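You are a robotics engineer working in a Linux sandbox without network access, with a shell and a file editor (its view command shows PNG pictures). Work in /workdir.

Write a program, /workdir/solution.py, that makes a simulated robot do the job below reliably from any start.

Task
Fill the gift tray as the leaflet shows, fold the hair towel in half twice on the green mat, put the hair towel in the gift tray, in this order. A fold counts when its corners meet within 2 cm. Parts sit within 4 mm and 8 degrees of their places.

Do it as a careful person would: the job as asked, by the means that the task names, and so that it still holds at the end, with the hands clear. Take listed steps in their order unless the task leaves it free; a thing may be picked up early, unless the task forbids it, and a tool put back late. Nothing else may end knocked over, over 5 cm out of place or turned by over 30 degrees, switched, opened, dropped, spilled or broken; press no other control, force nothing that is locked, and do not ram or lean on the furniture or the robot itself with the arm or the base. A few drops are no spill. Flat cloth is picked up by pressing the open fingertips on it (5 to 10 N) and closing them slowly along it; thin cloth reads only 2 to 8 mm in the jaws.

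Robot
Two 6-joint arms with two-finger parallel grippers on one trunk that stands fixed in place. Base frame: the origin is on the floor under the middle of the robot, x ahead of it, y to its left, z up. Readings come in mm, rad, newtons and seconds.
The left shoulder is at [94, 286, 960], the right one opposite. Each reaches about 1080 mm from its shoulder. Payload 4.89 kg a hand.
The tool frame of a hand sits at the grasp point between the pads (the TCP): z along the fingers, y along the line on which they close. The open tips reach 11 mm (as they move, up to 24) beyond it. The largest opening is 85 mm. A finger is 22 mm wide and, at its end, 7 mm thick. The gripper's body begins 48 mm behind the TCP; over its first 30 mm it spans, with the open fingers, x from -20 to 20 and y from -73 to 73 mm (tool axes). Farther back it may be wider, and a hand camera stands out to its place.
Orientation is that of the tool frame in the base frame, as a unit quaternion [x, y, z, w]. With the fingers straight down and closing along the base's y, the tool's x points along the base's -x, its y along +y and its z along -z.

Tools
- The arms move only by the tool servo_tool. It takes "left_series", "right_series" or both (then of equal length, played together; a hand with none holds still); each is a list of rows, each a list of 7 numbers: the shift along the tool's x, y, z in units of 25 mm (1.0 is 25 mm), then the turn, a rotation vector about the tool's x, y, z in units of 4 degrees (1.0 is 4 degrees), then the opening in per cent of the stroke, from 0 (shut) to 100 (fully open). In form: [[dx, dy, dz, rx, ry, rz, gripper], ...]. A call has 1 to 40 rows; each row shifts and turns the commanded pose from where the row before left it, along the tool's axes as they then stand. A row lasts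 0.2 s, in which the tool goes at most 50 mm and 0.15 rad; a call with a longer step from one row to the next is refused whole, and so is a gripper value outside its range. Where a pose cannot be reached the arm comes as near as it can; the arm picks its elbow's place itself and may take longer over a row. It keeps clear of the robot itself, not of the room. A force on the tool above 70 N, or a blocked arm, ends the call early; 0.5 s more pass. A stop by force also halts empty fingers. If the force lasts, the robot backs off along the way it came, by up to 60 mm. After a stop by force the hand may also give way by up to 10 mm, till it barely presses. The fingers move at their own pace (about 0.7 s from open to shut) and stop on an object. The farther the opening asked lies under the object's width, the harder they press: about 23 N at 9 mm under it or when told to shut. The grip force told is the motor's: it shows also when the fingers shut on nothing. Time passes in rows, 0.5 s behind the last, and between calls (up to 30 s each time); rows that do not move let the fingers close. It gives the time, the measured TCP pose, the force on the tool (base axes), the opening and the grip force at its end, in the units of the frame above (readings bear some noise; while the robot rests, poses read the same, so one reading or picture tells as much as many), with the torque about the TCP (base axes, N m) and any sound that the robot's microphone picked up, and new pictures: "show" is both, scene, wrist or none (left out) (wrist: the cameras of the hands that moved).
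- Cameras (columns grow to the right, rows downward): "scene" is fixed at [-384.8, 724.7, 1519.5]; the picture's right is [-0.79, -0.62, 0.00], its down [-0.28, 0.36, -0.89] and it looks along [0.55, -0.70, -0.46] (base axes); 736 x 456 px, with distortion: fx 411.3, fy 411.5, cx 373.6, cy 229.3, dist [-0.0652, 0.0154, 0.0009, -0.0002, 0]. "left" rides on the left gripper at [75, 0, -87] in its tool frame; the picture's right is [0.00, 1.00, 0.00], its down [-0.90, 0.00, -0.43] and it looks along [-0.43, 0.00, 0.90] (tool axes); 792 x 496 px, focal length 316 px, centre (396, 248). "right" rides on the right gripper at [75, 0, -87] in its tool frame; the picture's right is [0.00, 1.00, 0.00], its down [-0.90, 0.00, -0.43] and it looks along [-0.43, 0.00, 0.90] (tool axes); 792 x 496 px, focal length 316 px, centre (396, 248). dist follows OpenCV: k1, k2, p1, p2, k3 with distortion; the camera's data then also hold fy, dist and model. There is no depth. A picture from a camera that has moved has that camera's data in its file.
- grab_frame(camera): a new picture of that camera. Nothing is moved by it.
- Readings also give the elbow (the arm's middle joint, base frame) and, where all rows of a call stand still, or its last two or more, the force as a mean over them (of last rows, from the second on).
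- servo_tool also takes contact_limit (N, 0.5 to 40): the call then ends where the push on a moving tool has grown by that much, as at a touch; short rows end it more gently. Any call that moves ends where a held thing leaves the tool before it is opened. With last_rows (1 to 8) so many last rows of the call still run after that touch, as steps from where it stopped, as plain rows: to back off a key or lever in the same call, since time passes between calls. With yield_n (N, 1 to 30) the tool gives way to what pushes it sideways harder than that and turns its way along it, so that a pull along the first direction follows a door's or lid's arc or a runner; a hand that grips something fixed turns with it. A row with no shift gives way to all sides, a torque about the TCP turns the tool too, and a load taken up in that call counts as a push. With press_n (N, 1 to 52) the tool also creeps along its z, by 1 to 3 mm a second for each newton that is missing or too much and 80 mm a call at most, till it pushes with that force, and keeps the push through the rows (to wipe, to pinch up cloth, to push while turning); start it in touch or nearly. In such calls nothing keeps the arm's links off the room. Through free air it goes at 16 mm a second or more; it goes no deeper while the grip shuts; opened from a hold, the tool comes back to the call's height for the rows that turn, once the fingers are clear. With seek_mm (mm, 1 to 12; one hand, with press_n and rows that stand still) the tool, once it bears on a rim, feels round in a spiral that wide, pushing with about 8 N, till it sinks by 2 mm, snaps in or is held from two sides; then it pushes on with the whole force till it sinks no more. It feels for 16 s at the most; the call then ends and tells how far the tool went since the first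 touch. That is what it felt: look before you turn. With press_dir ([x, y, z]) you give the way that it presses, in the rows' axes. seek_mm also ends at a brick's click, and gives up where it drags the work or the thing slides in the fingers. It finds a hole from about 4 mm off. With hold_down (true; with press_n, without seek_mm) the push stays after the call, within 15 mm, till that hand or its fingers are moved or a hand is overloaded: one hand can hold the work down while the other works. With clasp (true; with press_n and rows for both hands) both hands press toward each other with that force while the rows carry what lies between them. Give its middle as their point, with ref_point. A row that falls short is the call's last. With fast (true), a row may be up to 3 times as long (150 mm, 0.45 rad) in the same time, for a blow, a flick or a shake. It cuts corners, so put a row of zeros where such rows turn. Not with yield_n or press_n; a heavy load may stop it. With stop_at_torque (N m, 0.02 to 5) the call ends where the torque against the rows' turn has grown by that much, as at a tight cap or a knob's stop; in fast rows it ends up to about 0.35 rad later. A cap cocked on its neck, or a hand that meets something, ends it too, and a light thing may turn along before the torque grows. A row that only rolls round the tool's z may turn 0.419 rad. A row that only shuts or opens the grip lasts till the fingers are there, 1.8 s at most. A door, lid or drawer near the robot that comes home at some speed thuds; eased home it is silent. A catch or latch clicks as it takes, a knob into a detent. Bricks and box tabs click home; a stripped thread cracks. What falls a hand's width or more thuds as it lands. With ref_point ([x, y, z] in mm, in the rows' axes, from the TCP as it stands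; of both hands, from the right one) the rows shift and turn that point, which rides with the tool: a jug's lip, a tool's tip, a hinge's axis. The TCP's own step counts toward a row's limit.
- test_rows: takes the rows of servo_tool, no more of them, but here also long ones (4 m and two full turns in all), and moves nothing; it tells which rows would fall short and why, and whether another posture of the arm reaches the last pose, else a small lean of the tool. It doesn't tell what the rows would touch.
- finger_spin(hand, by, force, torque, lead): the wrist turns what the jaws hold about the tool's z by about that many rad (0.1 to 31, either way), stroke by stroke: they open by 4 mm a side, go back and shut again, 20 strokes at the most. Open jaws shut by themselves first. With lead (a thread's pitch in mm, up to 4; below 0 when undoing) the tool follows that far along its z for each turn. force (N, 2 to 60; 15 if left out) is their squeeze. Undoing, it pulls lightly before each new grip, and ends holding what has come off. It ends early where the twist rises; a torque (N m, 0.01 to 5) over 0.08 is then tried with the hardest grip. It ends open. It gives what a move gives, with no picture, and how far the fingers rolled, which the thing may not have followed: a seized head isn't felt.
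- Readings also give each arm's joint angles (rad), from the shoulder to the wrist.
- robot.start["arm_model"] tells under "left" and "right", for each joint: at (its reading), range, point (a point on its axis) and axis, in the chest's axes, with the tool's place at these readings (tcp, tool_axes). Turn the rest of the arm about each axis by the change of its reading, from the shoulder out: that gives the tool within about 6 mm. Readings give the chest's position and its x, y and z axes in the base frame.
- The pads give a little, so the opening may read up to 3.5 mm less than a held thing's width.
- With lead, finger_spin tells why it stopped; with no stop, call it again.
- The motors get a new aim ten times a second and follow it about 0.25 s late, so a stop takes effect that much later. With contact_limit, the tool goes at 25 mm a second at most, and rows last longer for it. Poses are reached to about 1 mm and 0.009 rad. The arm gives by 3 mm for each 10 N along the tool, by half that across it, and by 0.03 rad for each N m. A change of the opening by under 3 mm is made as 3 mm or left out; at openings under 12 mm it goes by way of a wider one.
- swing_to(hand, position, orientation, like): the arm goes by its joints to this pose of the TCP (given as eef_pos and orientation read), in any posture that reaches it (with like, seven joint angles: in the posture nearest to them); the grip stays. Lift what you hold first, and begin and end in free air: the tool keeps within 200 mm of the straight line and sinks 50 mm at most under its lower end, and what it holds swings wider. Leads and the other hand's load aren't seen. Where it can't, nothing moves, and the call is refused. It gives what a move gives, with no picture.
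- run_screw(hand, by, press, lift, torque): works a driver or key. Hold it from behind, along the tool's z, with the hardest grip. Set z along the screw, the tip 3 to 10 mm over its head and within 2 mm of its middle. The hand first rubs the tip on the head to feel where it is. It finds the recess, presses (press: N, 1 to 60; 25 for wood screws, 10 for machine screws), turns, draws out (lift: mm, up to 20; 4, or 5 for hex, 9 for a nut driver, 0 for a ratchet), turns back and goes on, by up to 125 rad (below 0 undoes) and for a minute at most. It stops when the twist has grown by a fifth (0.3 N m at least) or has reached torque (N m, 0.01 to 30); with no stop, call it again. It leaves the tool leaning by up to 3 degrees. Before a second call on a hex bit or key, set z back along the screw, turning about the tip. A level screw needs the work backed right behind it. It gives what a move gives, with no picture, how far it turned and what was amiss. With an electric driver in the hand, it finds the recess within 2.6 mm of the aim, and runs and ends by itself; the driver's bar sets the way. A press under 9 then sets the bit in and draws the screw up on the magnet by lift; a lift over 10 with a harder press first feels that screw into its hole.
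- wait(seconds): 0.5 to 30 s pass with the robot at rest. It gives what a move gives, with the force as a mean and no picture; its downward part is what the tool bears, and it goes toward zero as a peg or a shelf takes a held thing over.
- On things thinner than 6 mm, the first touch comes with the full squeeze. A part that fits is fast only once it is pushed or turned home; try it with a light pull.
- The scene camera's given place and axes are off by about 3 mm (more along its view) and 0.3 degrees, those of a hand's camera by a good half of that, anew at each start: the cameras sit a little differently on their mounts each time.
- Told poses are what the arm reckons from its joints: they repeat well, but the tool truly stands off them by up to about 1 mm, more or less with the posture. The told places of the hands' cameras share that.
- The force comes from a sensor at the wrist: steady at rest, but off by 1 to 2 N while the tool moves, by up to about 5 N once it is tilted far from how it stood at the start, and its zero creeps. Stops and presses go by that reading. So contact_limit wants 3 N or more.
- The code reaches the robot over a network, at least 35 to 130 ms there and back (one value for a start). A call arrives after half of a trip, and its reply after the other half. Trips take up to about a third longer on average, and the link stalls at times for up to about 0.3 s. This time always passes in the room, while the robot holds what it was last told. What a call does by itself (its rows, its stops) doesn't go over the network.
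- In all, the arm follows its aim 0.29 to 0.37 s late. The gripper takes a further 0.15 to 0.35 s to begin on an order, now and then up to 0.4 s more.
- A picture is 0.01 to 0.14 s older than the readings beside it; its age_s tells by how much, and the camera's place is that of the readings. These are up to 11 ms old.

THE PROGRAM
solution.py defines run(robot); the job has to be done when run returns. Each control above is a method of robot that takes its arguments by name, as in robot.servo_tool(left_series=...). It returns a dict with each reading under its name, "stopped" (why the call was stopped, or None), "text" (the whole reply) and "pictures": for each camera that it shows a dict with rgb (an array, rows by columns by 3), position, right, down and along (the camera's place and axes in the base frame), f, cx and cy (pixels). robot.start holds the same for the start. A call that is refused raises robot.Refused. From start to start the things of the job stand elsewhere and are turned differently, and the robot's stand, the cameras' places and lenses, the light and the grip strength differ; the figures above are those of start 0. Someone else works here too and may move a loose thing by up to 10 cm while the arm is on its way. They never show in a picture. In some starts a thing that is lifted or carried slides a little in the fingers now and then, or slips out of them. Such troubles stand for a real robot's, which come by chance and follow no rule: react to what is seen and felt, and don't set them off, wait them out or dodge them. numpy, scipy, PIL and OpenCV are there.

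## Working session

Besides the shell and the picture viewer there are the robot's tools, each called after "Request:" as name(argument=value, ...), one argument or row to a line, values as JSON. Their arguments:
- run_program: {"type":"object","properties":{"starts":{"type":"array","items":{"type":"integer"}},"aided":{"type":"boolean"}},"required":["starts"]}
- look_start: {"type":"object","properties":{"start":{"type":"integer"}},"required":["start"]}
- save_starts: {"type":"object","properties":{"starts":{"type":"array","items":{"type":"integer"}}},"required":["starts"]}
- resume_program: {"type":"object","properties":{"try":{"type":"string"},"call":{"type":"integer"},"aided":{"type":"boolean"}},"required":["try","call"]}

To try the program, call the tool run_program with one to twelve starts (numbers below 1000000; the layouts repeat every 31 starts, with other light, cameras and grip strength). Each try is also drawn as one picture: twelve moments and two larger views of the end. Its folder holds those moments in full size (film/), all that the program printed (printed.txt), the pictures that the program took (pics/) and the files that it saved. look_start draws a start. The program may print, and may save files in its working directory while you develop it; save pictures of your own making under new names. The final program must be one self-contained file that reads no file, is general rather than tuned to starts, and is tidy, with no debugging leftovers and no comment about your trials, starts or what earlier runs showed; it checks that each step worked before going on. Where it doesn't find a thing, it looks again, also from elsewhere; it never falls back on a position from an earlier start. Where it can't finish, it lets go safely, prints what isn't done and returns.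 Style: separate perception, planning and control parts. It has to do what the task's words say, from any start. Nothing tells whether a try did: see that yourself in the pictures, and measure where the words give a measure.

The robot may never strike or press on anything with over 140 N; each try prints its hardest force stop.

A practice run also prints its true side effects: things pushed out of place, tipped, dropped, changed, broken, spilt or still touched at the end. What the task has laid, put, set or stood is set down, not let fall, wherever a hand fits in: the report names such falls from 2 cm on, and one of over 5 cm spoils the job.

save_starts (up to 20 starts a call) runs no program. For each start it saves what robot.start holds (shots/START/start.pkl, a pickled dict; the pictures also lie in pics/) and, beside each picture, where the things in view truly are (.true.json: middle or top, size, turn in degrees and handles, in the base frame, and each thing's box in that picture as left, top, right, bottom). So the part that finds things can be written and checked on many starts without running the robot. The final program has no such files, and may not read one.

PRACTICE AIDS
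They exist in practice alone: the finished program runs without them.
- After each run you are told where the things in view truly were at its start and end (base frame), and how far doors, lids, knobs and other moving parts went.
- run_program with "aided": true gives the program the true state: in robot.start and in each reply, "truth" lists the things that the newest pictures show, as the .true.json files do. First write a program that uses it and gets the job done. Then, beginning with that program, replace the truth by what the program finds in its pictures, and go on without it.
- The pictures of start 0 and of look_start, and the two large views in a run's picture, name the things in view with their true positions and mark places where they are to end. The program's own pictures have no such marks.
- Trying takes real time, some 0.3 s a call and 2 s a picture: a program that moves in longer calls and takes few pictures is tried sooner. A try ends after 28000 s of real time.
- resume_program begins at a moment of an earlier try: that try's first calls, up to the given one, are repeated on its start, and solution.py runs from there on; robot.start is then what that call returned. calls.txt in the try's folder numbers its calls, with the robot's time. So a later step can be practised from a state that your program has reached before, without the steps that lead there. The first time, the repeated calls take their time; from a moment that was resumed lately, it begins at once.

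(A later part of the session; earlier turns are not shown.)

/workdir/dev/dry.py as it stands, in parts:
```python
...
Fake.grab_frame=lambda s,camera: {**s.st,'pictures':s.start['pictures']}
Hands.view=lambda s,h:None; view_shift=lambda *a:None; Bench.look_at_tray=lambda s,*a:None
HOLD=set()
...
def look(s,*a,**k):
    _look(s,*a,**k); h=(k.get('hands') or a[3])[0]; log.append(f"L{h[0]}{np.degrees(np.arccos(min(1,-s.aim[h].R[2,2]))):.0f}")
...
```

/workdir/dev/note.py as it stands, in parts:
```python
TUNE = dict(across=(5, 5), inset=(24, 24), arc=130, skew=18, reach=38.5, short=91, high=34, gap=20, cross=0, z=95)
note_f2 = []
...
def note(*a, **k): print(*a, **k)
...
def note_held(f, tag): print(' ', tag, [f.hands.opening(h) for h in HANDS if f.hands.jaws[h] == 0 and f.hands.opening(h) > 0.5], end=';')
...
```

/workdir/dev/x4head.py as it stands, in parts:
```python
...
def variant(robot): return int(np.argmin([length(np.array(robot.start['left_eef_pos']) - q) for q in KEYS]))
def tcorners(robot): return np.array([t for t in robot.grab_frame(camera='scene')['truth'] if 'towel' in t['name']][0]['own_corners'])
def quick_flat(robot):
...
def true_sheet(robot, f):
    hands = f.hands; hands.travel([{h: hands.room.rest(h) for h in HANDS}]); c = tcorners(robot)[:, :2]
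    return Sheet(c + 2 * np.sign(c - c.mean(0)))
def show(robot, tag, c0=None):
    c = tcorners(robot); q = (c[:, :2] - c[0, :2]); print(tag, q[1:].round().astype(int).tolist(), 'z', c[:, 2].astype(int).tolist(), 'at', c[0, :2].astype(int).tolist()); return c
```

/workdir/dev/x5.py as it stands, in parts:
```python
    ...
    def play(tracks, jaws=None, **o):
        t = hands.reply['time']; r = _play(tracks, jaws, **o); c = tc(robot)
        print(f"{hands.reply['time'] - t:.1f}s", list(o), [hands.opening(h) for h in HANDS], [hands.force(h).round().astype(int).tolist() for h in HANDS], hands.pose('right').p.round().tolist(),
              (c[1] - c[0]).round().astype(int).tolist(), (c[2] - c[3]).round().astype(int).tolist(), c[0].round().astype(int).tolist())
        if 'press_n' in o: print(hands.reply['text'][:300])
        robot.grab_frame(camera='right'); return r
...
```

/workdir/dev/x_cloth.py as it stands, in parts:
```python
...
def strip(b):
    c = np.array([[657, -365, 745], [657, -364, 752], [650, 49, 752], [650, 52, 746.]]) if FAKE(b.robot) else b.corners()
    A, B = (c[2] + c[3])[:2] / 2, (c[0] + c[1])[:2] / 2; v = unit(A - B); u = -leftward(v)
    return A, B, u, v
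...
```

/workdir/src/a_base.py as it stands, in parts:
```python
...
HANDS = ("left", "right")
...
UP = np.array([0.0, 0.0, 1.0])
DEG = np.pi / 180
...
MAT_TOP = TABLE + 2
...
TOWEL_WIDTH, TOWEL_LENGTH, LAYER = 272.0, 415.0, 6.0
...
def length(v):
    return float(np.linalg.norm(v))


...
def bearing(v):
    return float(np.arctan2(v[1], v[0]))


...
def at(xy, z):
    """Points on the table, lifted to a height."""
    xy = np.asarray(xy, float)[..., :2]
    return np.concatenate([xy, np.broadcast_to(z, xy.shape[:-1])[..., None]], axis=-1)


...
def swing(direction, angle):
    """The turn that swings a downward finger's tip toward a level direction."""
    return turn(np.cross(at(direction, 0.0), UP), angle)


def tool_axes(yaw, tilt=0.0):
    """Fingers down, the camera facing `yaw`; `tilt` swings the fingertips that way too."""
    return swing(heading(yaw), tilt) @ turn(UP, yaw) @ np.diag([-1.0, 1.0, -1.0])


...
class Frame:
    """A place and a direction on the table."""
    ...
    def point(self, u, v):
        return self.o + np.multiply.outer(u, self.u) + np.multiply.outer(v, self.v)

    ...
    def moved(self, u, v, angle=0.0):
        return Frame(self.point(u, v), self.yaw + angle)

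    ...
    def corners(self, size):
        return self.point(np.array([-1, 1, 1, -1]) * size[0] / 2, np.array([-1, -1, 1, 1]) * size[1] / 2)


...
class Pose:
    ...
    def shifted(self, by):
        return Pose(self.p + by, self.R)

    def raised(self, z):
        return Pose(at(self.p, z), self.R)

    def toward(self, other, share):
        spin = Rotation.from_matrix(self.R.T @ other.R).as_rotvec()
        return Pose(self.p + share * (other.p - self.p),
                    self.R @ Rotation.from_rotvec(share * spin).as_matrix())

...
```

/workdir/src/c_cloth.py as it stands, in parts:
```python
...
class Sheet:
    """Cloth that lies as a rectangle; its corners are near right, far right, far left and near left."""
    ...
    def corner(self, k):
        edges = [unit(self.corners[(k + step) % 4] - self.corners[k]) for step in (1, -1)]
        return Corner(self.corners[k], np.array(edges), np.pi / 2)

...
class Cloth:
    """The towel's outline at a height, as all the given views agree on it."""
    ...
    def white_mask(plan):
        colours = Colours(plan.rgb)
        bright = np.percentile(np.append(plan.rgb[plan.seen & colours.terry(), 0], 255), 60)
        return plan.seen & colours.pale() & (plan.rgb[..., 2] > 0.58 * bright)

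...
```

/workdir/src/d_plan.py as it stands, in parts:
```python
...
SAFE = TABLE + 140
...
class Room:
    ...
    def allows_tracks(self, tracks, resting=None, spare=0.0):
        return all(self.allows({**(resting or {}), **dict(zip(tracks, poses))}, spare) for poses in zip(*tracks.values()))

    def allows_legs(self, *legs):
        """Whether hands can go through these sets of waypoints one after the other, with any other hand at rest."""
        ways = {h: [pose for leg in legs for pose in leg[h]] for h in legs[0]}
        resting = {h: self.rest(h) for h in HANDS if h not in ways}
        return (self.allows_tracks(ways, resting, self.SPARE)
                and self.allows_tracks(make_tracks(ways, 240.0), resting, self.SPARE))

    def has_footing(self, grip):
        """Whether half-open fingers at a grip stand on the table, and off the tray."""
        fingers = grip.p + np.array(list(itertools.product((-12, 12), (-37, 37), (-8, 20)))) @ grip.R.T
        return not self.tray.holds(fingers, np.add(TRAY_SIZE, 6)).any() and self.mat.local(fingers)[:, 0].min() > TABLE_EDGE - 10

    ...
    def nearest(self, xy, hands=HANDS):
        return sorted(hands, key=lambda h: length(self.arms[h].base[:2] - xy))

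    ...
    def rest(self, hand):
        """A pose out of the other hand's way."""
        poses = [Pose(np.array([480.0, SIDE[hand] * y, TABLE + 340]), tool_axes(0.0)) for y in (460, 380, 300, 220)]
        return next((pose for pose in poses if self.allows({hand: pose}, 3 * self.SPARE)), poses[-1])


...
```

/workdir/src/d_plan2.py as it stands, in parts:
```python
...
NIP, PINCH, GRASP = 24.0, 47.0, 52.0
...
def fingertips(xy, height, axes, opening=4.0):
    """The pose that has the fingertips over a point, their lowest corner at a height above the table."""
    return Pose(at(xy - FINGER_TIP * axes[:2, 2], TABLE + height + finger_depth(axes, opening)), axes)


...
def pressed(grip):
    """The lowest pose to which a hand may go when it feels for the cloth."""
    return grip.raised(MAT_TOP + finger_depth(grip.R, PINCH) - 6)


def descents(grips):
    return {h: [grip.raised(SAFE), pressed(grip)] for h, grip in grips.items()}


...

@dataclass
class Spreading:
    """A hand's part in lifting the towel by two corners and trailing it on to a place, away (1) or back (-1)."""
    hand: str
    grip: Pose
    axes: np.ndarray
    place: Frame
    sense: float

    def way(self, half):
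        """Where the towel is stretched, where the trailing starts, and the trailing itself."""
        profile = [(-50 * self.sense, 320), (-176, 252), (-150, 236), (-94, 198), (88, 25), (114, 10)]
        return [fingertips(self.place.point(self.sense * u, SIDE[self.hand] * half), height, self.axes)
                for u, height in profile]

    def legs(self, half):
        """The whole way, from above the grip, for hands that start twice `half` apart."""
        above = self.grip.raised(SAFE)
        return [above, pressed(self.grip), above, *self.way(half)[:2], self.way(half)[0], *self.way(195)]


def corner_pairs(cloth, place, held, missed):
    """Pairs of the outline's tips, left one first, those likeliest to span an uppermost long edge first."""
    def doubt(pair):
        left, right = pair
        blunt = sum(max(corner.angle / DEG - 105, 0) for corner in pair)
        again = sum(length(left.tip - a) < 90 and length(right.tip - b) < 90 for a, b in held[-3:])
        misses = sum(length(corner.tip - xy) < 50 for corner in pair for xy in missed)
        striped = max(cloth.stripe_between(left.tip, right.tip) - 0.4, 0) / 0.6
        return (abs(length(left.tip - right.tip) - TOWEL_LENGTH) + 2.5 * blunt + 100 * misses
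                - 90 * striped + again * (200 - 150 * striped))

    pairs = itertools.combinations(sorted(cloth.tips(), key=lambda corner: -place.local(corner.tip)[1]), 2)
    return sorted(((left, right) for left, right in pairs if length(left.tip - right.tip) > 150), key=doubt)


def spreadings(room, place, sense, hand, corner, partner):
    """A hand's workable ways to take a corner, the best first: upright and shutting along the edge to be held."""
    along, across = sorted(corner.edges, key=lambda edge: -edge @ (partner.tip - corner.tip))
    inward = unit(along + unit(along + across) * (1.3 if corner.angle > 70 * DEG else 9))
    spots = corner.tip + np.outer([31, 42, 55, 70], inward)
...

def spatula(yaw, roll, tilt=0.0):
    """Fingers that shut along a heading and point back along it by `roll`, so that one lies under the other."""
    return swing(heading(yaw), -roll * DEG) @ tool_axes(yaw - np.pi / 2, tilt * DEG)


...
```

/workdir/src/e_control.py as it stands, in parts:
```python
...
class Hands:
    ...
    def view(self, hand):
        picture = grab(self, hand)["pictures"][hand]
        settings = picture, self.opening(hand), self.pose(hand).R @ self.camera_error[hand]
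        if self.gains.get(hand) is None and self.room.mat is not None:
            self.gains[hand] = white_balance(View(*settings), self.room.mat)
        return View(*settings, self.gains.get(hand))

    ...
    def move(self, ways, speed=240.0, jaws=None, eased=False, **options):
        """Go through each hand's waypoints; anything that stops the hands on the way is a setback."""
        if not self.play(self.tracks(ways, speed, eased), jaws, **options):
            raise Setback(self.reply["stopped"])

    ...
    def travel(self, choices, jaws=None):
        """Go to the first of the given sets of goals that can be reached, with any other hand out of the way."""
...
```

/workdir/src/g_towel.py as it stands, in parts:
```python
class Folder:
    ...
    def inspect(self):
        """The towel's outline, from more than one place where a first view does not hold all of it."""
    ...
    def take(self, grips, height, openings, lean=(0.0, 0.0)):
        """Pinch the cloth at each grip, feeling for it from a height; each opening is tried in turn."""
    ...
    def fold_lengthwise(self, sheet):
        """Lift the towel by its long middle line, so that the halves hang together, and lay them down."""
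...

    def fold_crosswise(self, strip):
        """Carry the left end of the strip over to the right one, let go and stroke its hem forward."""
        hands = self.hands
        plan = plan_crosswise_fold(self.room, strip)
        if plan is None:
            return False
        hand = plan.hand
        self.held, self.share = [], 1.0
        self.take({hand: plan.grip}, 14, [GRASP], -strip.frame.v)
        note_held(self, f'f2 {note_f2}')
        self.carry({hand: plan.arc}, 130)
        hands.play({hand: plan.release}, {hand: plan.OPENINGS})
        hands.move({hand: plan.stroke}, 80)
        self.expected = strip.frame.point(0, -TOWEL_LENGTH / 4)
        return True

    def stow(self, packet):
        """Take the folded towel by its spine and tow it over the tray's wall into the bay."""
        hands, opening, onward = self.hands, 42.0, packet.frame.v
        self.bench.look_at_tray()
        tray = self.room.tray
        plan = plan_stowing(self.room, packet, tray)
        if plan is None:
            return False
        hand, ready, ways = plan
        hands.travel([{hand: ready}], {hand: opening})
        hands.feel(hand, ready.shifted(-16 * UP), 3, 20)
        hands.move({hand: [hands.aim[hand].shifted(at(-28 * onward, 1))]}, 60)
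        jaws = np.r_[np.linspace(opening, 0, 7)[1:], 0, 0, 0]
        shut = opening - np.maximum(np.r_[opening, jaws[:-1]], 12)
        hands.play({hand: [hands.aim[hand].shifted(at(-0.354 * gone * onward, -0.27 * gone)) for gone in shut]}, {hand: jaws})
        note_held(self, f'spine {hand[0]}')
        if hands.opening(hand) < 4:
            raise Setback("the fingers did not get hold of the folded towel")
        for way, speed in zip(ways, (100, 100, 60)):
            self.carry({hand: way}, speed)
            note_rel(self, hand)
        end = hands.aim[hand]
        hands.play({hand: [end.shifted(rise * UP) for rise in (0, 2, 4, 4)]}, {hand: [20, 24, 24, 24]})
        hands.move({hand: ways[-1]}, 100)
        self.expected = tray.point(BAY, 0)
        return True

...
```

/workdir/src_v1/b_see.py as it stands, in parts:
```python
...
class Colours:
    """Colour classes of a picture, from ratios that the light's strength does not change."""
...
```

```bash
cd /workdir && python3 - <<'E'
p='/workdir/src/d_plan2.py'; s=open(p).read()
a=s.index("@dataclass\nclass Carry:"); b=s.index("def spatula(")
s=s[:a]+'''@dataclass
class Carry:
    """A hand's grip near the strip's left end and its arc to near the right one, whose outer corner is the frame's."""
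    hand: str
    frame: Frame
    grip: Pose
    arc: list
    awkward: float

    PULL = 40.0

    def further(self, distance, rise=0.0):
        return self.arc[-1].shifted(at(-distance * self.frame.v, rise))


def plan_crosswise_fold(room, strip):
    """The least awkward way to carry one end of the strip over to the other, or None."""
    left, right = strip.corners[2], strip.corners[1]
    frame = Frame(right, bearing(left - right) - np.pi / 2)
    options = itertools.product((0, 12, -12, 22, 32), (0, 12, 22, 32))
    options = sorted((abs(first) + abs(last - first), first, last) for first, last in options)
    for (awkward, first, last), hand, about in itertools.product(options, room.nearest(strip.frame.o), TUNE['about']):
        def tips(v, height, tilt, opening):
            return fingertips(frame.point(-34, v), height, swing(frame.u, tilt * DEG) @ tool_axes(frame.yaw + about), opening)

        grip, end = tips(length(left - right) - TUNE['reach'], 11, first, GRASP), tips(TUNE['short'], TUNE['high'], last, 10)
        arc = [grip.toward(end, (1 - np.cos(a)) / 2).shifted(TUNE['arc'] * np.sin(a) * UP) for a in np.linspace(0, np.pi, 13)[1:]]
        carry = Carry(hand, frame, grip, arc, awkward)
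        away = [carry.further(Carry.PULL + 20, rise) for rise in (0, 100)]
        if (room.has_footing(grip) and room.allows_tracks({hand: [pressed(grip), *away]})
                and room.allows_legs(descents({hand: grip}), {hand: arc + away})):
            note_f2[:] = [hand[0], first, last, round(about)]
            return carry
    return None


def plan_sweep(room, frame):
    """A hand and the way on which its spread fingertips brush just over the folded towel, out to its open end."""
    for tilt, hand, side in itertools.product((0, -15, 15, -30, 30), room.nearest(frame.o), (1, -1)):
        axes = swing(frame.v, tilt * DEG) @ tool_axes(frame.yaw + side * np.pi / 2)
        way = [fingertips(frame.point(-58, v), height, axes) for v, height in ((140, 60), (140, TUNE['sweep']), (-5, TUNE['sweep']), (-5, 90))]
        if room.allows_legs({hand: [way[0].raised(SAFE), *way]}):
            return hand, way
    return None


'''+s[b:]
open(p,'w').write(s)

p='/workdir/src/g_towel.py'; s=open(p).read()
a=s.index("    def fold_crosswise("); b=s.index("    def stow(")
s=s[:a]+'''    def fold_crosswise(self, strip):
        """Carry the left end of the strip over to the right one, and pull it on till the stripe lies in the fold."""
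        hands = self.hands
        plan = plan_crosswise_fold(self.room, strip)
        if plan is None:
            return False
        hand = plan.hand
        self.held, self.share = [], 1.0
        self.take({hand: plan.grip}, 14, [GRASP], -strip.frame.v)
        note_held(self, f'f2 {note_f2}')
        self.carry({hand: plan.arc}, 130)
        pulled = 0.0
        while pulled < plan.PULL and stripe_showing(hands.view(hand), plan.frame) < TUNE['sliver']:
            pulled += 4.0
            self.carry({hand: [plan.further(pulled)]}, 100)
        note(f' pulled {pulled:.0f}', end='')
        self.expected = strip.frame.point(0, -TOWEL_LENGTH / 4)
        hands.play({hand: [plan.further(pulled + gone) for gone in (0, 5, 12, 18, 20)]}, {hand: [20, 34, 46, 50, 50]})
        if TUNE['stroke']:
            hands.move({hand: [plan.further(TUNE['short']), plan.further(TUNE['short'] + 8, 40)]}, 80)
        else:
            hands.move({hand: [plan.further(pulled + 20, 60)]}, 100)
        note_rel(self, hand)
        self.sweep(plan.frame)
        return True

    def sweep(self, frame):
        """Brush forward any end that lies folded back on top."""
        plan = plan_sweep(self.room, frame)
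        if plan:
            hand, way = plan
            self.hands.travel([{hand: way[0]}], {hand: 56})
            self.hands.move({hand: way[1:]}, 80)

'''+s[b:]
open(p,'w').write(s)

p='/workdir/src/c_cloth.py'; s=open(p).read()
s=s.rstrip('\n')+'''


def stripe_showing(view, frame):
    """How many mm of the white stripe have come up over the second fold, seen from the towel's open corner."""
    plan = view.plan(frame.moved(-45, 205), (50, 90), MAT_TOP + 18, 0.4)
    terry = plan.seen & Colours(plan.rgb).terry()
    beside = ndimage.distance_transform_edt(~terry) * plan.step < 10
    note(f' w{np.median((Cloth.white_mask(plan) & beside).sum(1)) * plan.step:.1f}', end='')
    return float(np.median((Cloth.white_mask(plan) & beside).sum(1)) * plan.step)


'''
open(p,'w').write(s)
p='/workdir/dev/note.py'; s=open(p).read()
s=s.replace("across=(5, 5), inset=(24, 24), arc=130, ","across=(-1, -1), inset=(30, 30), arc=90, about=(0, np.pi), sweep=30, sliver=0.3, stroke=0, ").replace("short=91","short=100")
open(p,'w').write(s)
E
cat > dev/x4.py <<'E'
def true_strip(robot, f):
    f.hands.travel([{h: f.hands.room.rest(h) for h in HANDS}]); c = tcorners(robot)[:, :2]
    l, r = np.maximum(c[2], c[3]) + 2, np.array([max(c[0, 0], c[1, 0]), min(c[0, 1], c[1, 1])]) + [2, -2]
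    return Sheet(np.array([r - [140, 0], r, l, l - [140, 0]])), c
def run(robot):
    global note_rel
    k = variant(robot); f = quick_flat(robot); hands = f.hands
    a = [-1, -4, -7][k % 3]; i = [28, 33][k // 6]
    TUNE.update(across=(a, a), inset=(i, i), about=[(0, np.pi), (np.pi, 0)][k % 2], stroke=k // 2 % 2)
    sheet = true_sheet(robot, f); print('V', k, a, i, 'stroke', TUNE['stroke'], end='')
    f.fold_lengthwise(sheet); strip, c = true_strip(robot, f)
    print('R', (c[1] - c[0]).round(), 'L', (c[2] - c[3]).round())
    note_rel = lambda f, h: show(robot, '\n rel')
    f.fold_crosswise(strip); c = show(robot, ' swept'); note_rel = lambda f, h: None
    e = c[:, 1].min() - 2; x = c[:, 0].max() + 2
    sheet = f.inspect().sheet(f.away); hands.look(f.expected, 260, [0.], ['right'], jaws={'right': 0})
    f.stow(sheet); show(robot, ' tray')
E
bash dev/bv.sh dev/x4.py; sed -i 's/^Hands.view=lambda s,h:None;/Hands.view=lambda s,h:None; stripe_showing=lambda *a:0;/' dev/dry.py; V=1 python3 dev/dry.py 0 1 4 5 7 8 9 12 14 28 3 17 18 24 20 2>&1 | cut -c1-260
```

```text
0 [ 775. -155.] 0 [18.  0.] o-10,32/14,20 nip o+114,20/0,20 o-10,32/0,20 o+114,20/0,20 F1(28,0,0,(1.0,8,8,0),(1.0,8,8,0)) f2 [r,0,0,0] pulled40 spine l 7s
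1 [ 825. -205.] 0 [-32.   0.] o-126,44/0,20 nip o+126,20/0,20 o-10,44/0,20 o+126,20/0,20 F1(3,0,0,(1.0,8,8,0),(1.0,8,8,0)) f2 [r,0,0,0] pulled40 spine l 9s
4 [ 825. -105.] 0 [-32.   0.] o-10,32/14,20 nip o+114,20/0,20 o-10,32/0,20 o+114,20/0,20 F1(-47,-26,0,(1.0,8,8,0),(1.0,8,8,0)) f2 [r,0,0,0] pulled40 spine l 8s
5 [825.  -5.] 0 [-32.   0.] o-10,20/0,20 nip o+10,20/0,20 o-10,20/0,20 o+10,20/0,20 F1(-47,-26,0,(1.0,8,8,0),(1.0,8,8,0)) f2 [r,12,12,0] pulled40 spine l 8s
7 [ 775. -105.] 0 [18.  0.] o-10,32/0,20 nip o+114,20/0,20 o-10,32/0,20 o+114,20/0,20 F1(3,-26,0,(1.0,8,8,0),(1.0,8,8,0)) f2 [r,0,0,0] pulled40 spine l 7s
8 [775.  -5.] 0 [18.  0.] o-10,20/0,20 nip o+10,20/0,20 o-10,20/0,20 o+10,20/0,20 F1(3,-26,0,(1.0,8,8,0),(1.0,8,8,0)) f2 [r,12,12,0] pulled40 spine l 8s
9 [775. -55.] 0 [18.  0.] o-10,32/0,20 nip o+114,20/0,20 o-10,32/0,20 o+114,20/0,20 F1(-22,-26,0,(1.0,8,8,0),(1.0,8,8,0)) f2 [r,0,0,0] pulled40 spine l 7s
12 [825. -55.] 0 [-32.   0.] o-10,32/0,20 nip o+114,20/0,20 o-10,32/0,20 o+114,20/0,20 F1(-72,-26,0,(1.0,8,8,0),(1.0,8,8,0)) f2 [r,0,0,0] pulled40 spine l 8s
14 [775.  45.] 0 [ 18. -26.] o-10,20/0,20 nip o+10,20/0,20 o-10,20/0,20 o+10,20/0,20 F1(-22,-26,0,(1.0,8,8,0),(1.0,8,8,0)) f2 [l,0,12,0] pulled40 spine l 7s
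28 [825.  95.] 0 [-32. -26.] o-10,20/14,32 nip o+10,20/14,20 o-10,20/0,32 o+10,20/14,20 F1(-97,-26,0,(1.0,8,8,0),(1.0,8,8,0)) f2 [l,0,0,0] pulled40 spine l 7s
3 [855. 175.] 90 [16. 62.] o+10,20/0,20 nip o-114,20/0,44 o-114,20/0,44 o+114,20/14,20 
   <<8 no f1: [l[1006,266,795] reach] .. [r[990,314,795] reach]>> 13s
17 [855.  75.] 90 [16. 62.] slide l [-146.   22.] 0 o+10,20/0,20 nip o-114,32/0,32 o-126,32/0,32 o+126,20/14,20 
   <<8 no f1: [l[1006,166,795] reach] .. [r[990,214,795] reach]>> 12s
20 [ 799. -269.] 45 [32. -0.] o-126,44/14,44 nip o+10,20/26,20 o-10,20/0,44 o+10,20/26,20 F1(-8,0,0,(1.0,8,8,0),(1.0,0,0,0)) f2 [r,0,0,0] pulled40 spine l 12s
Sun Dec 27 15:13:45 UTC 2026
```

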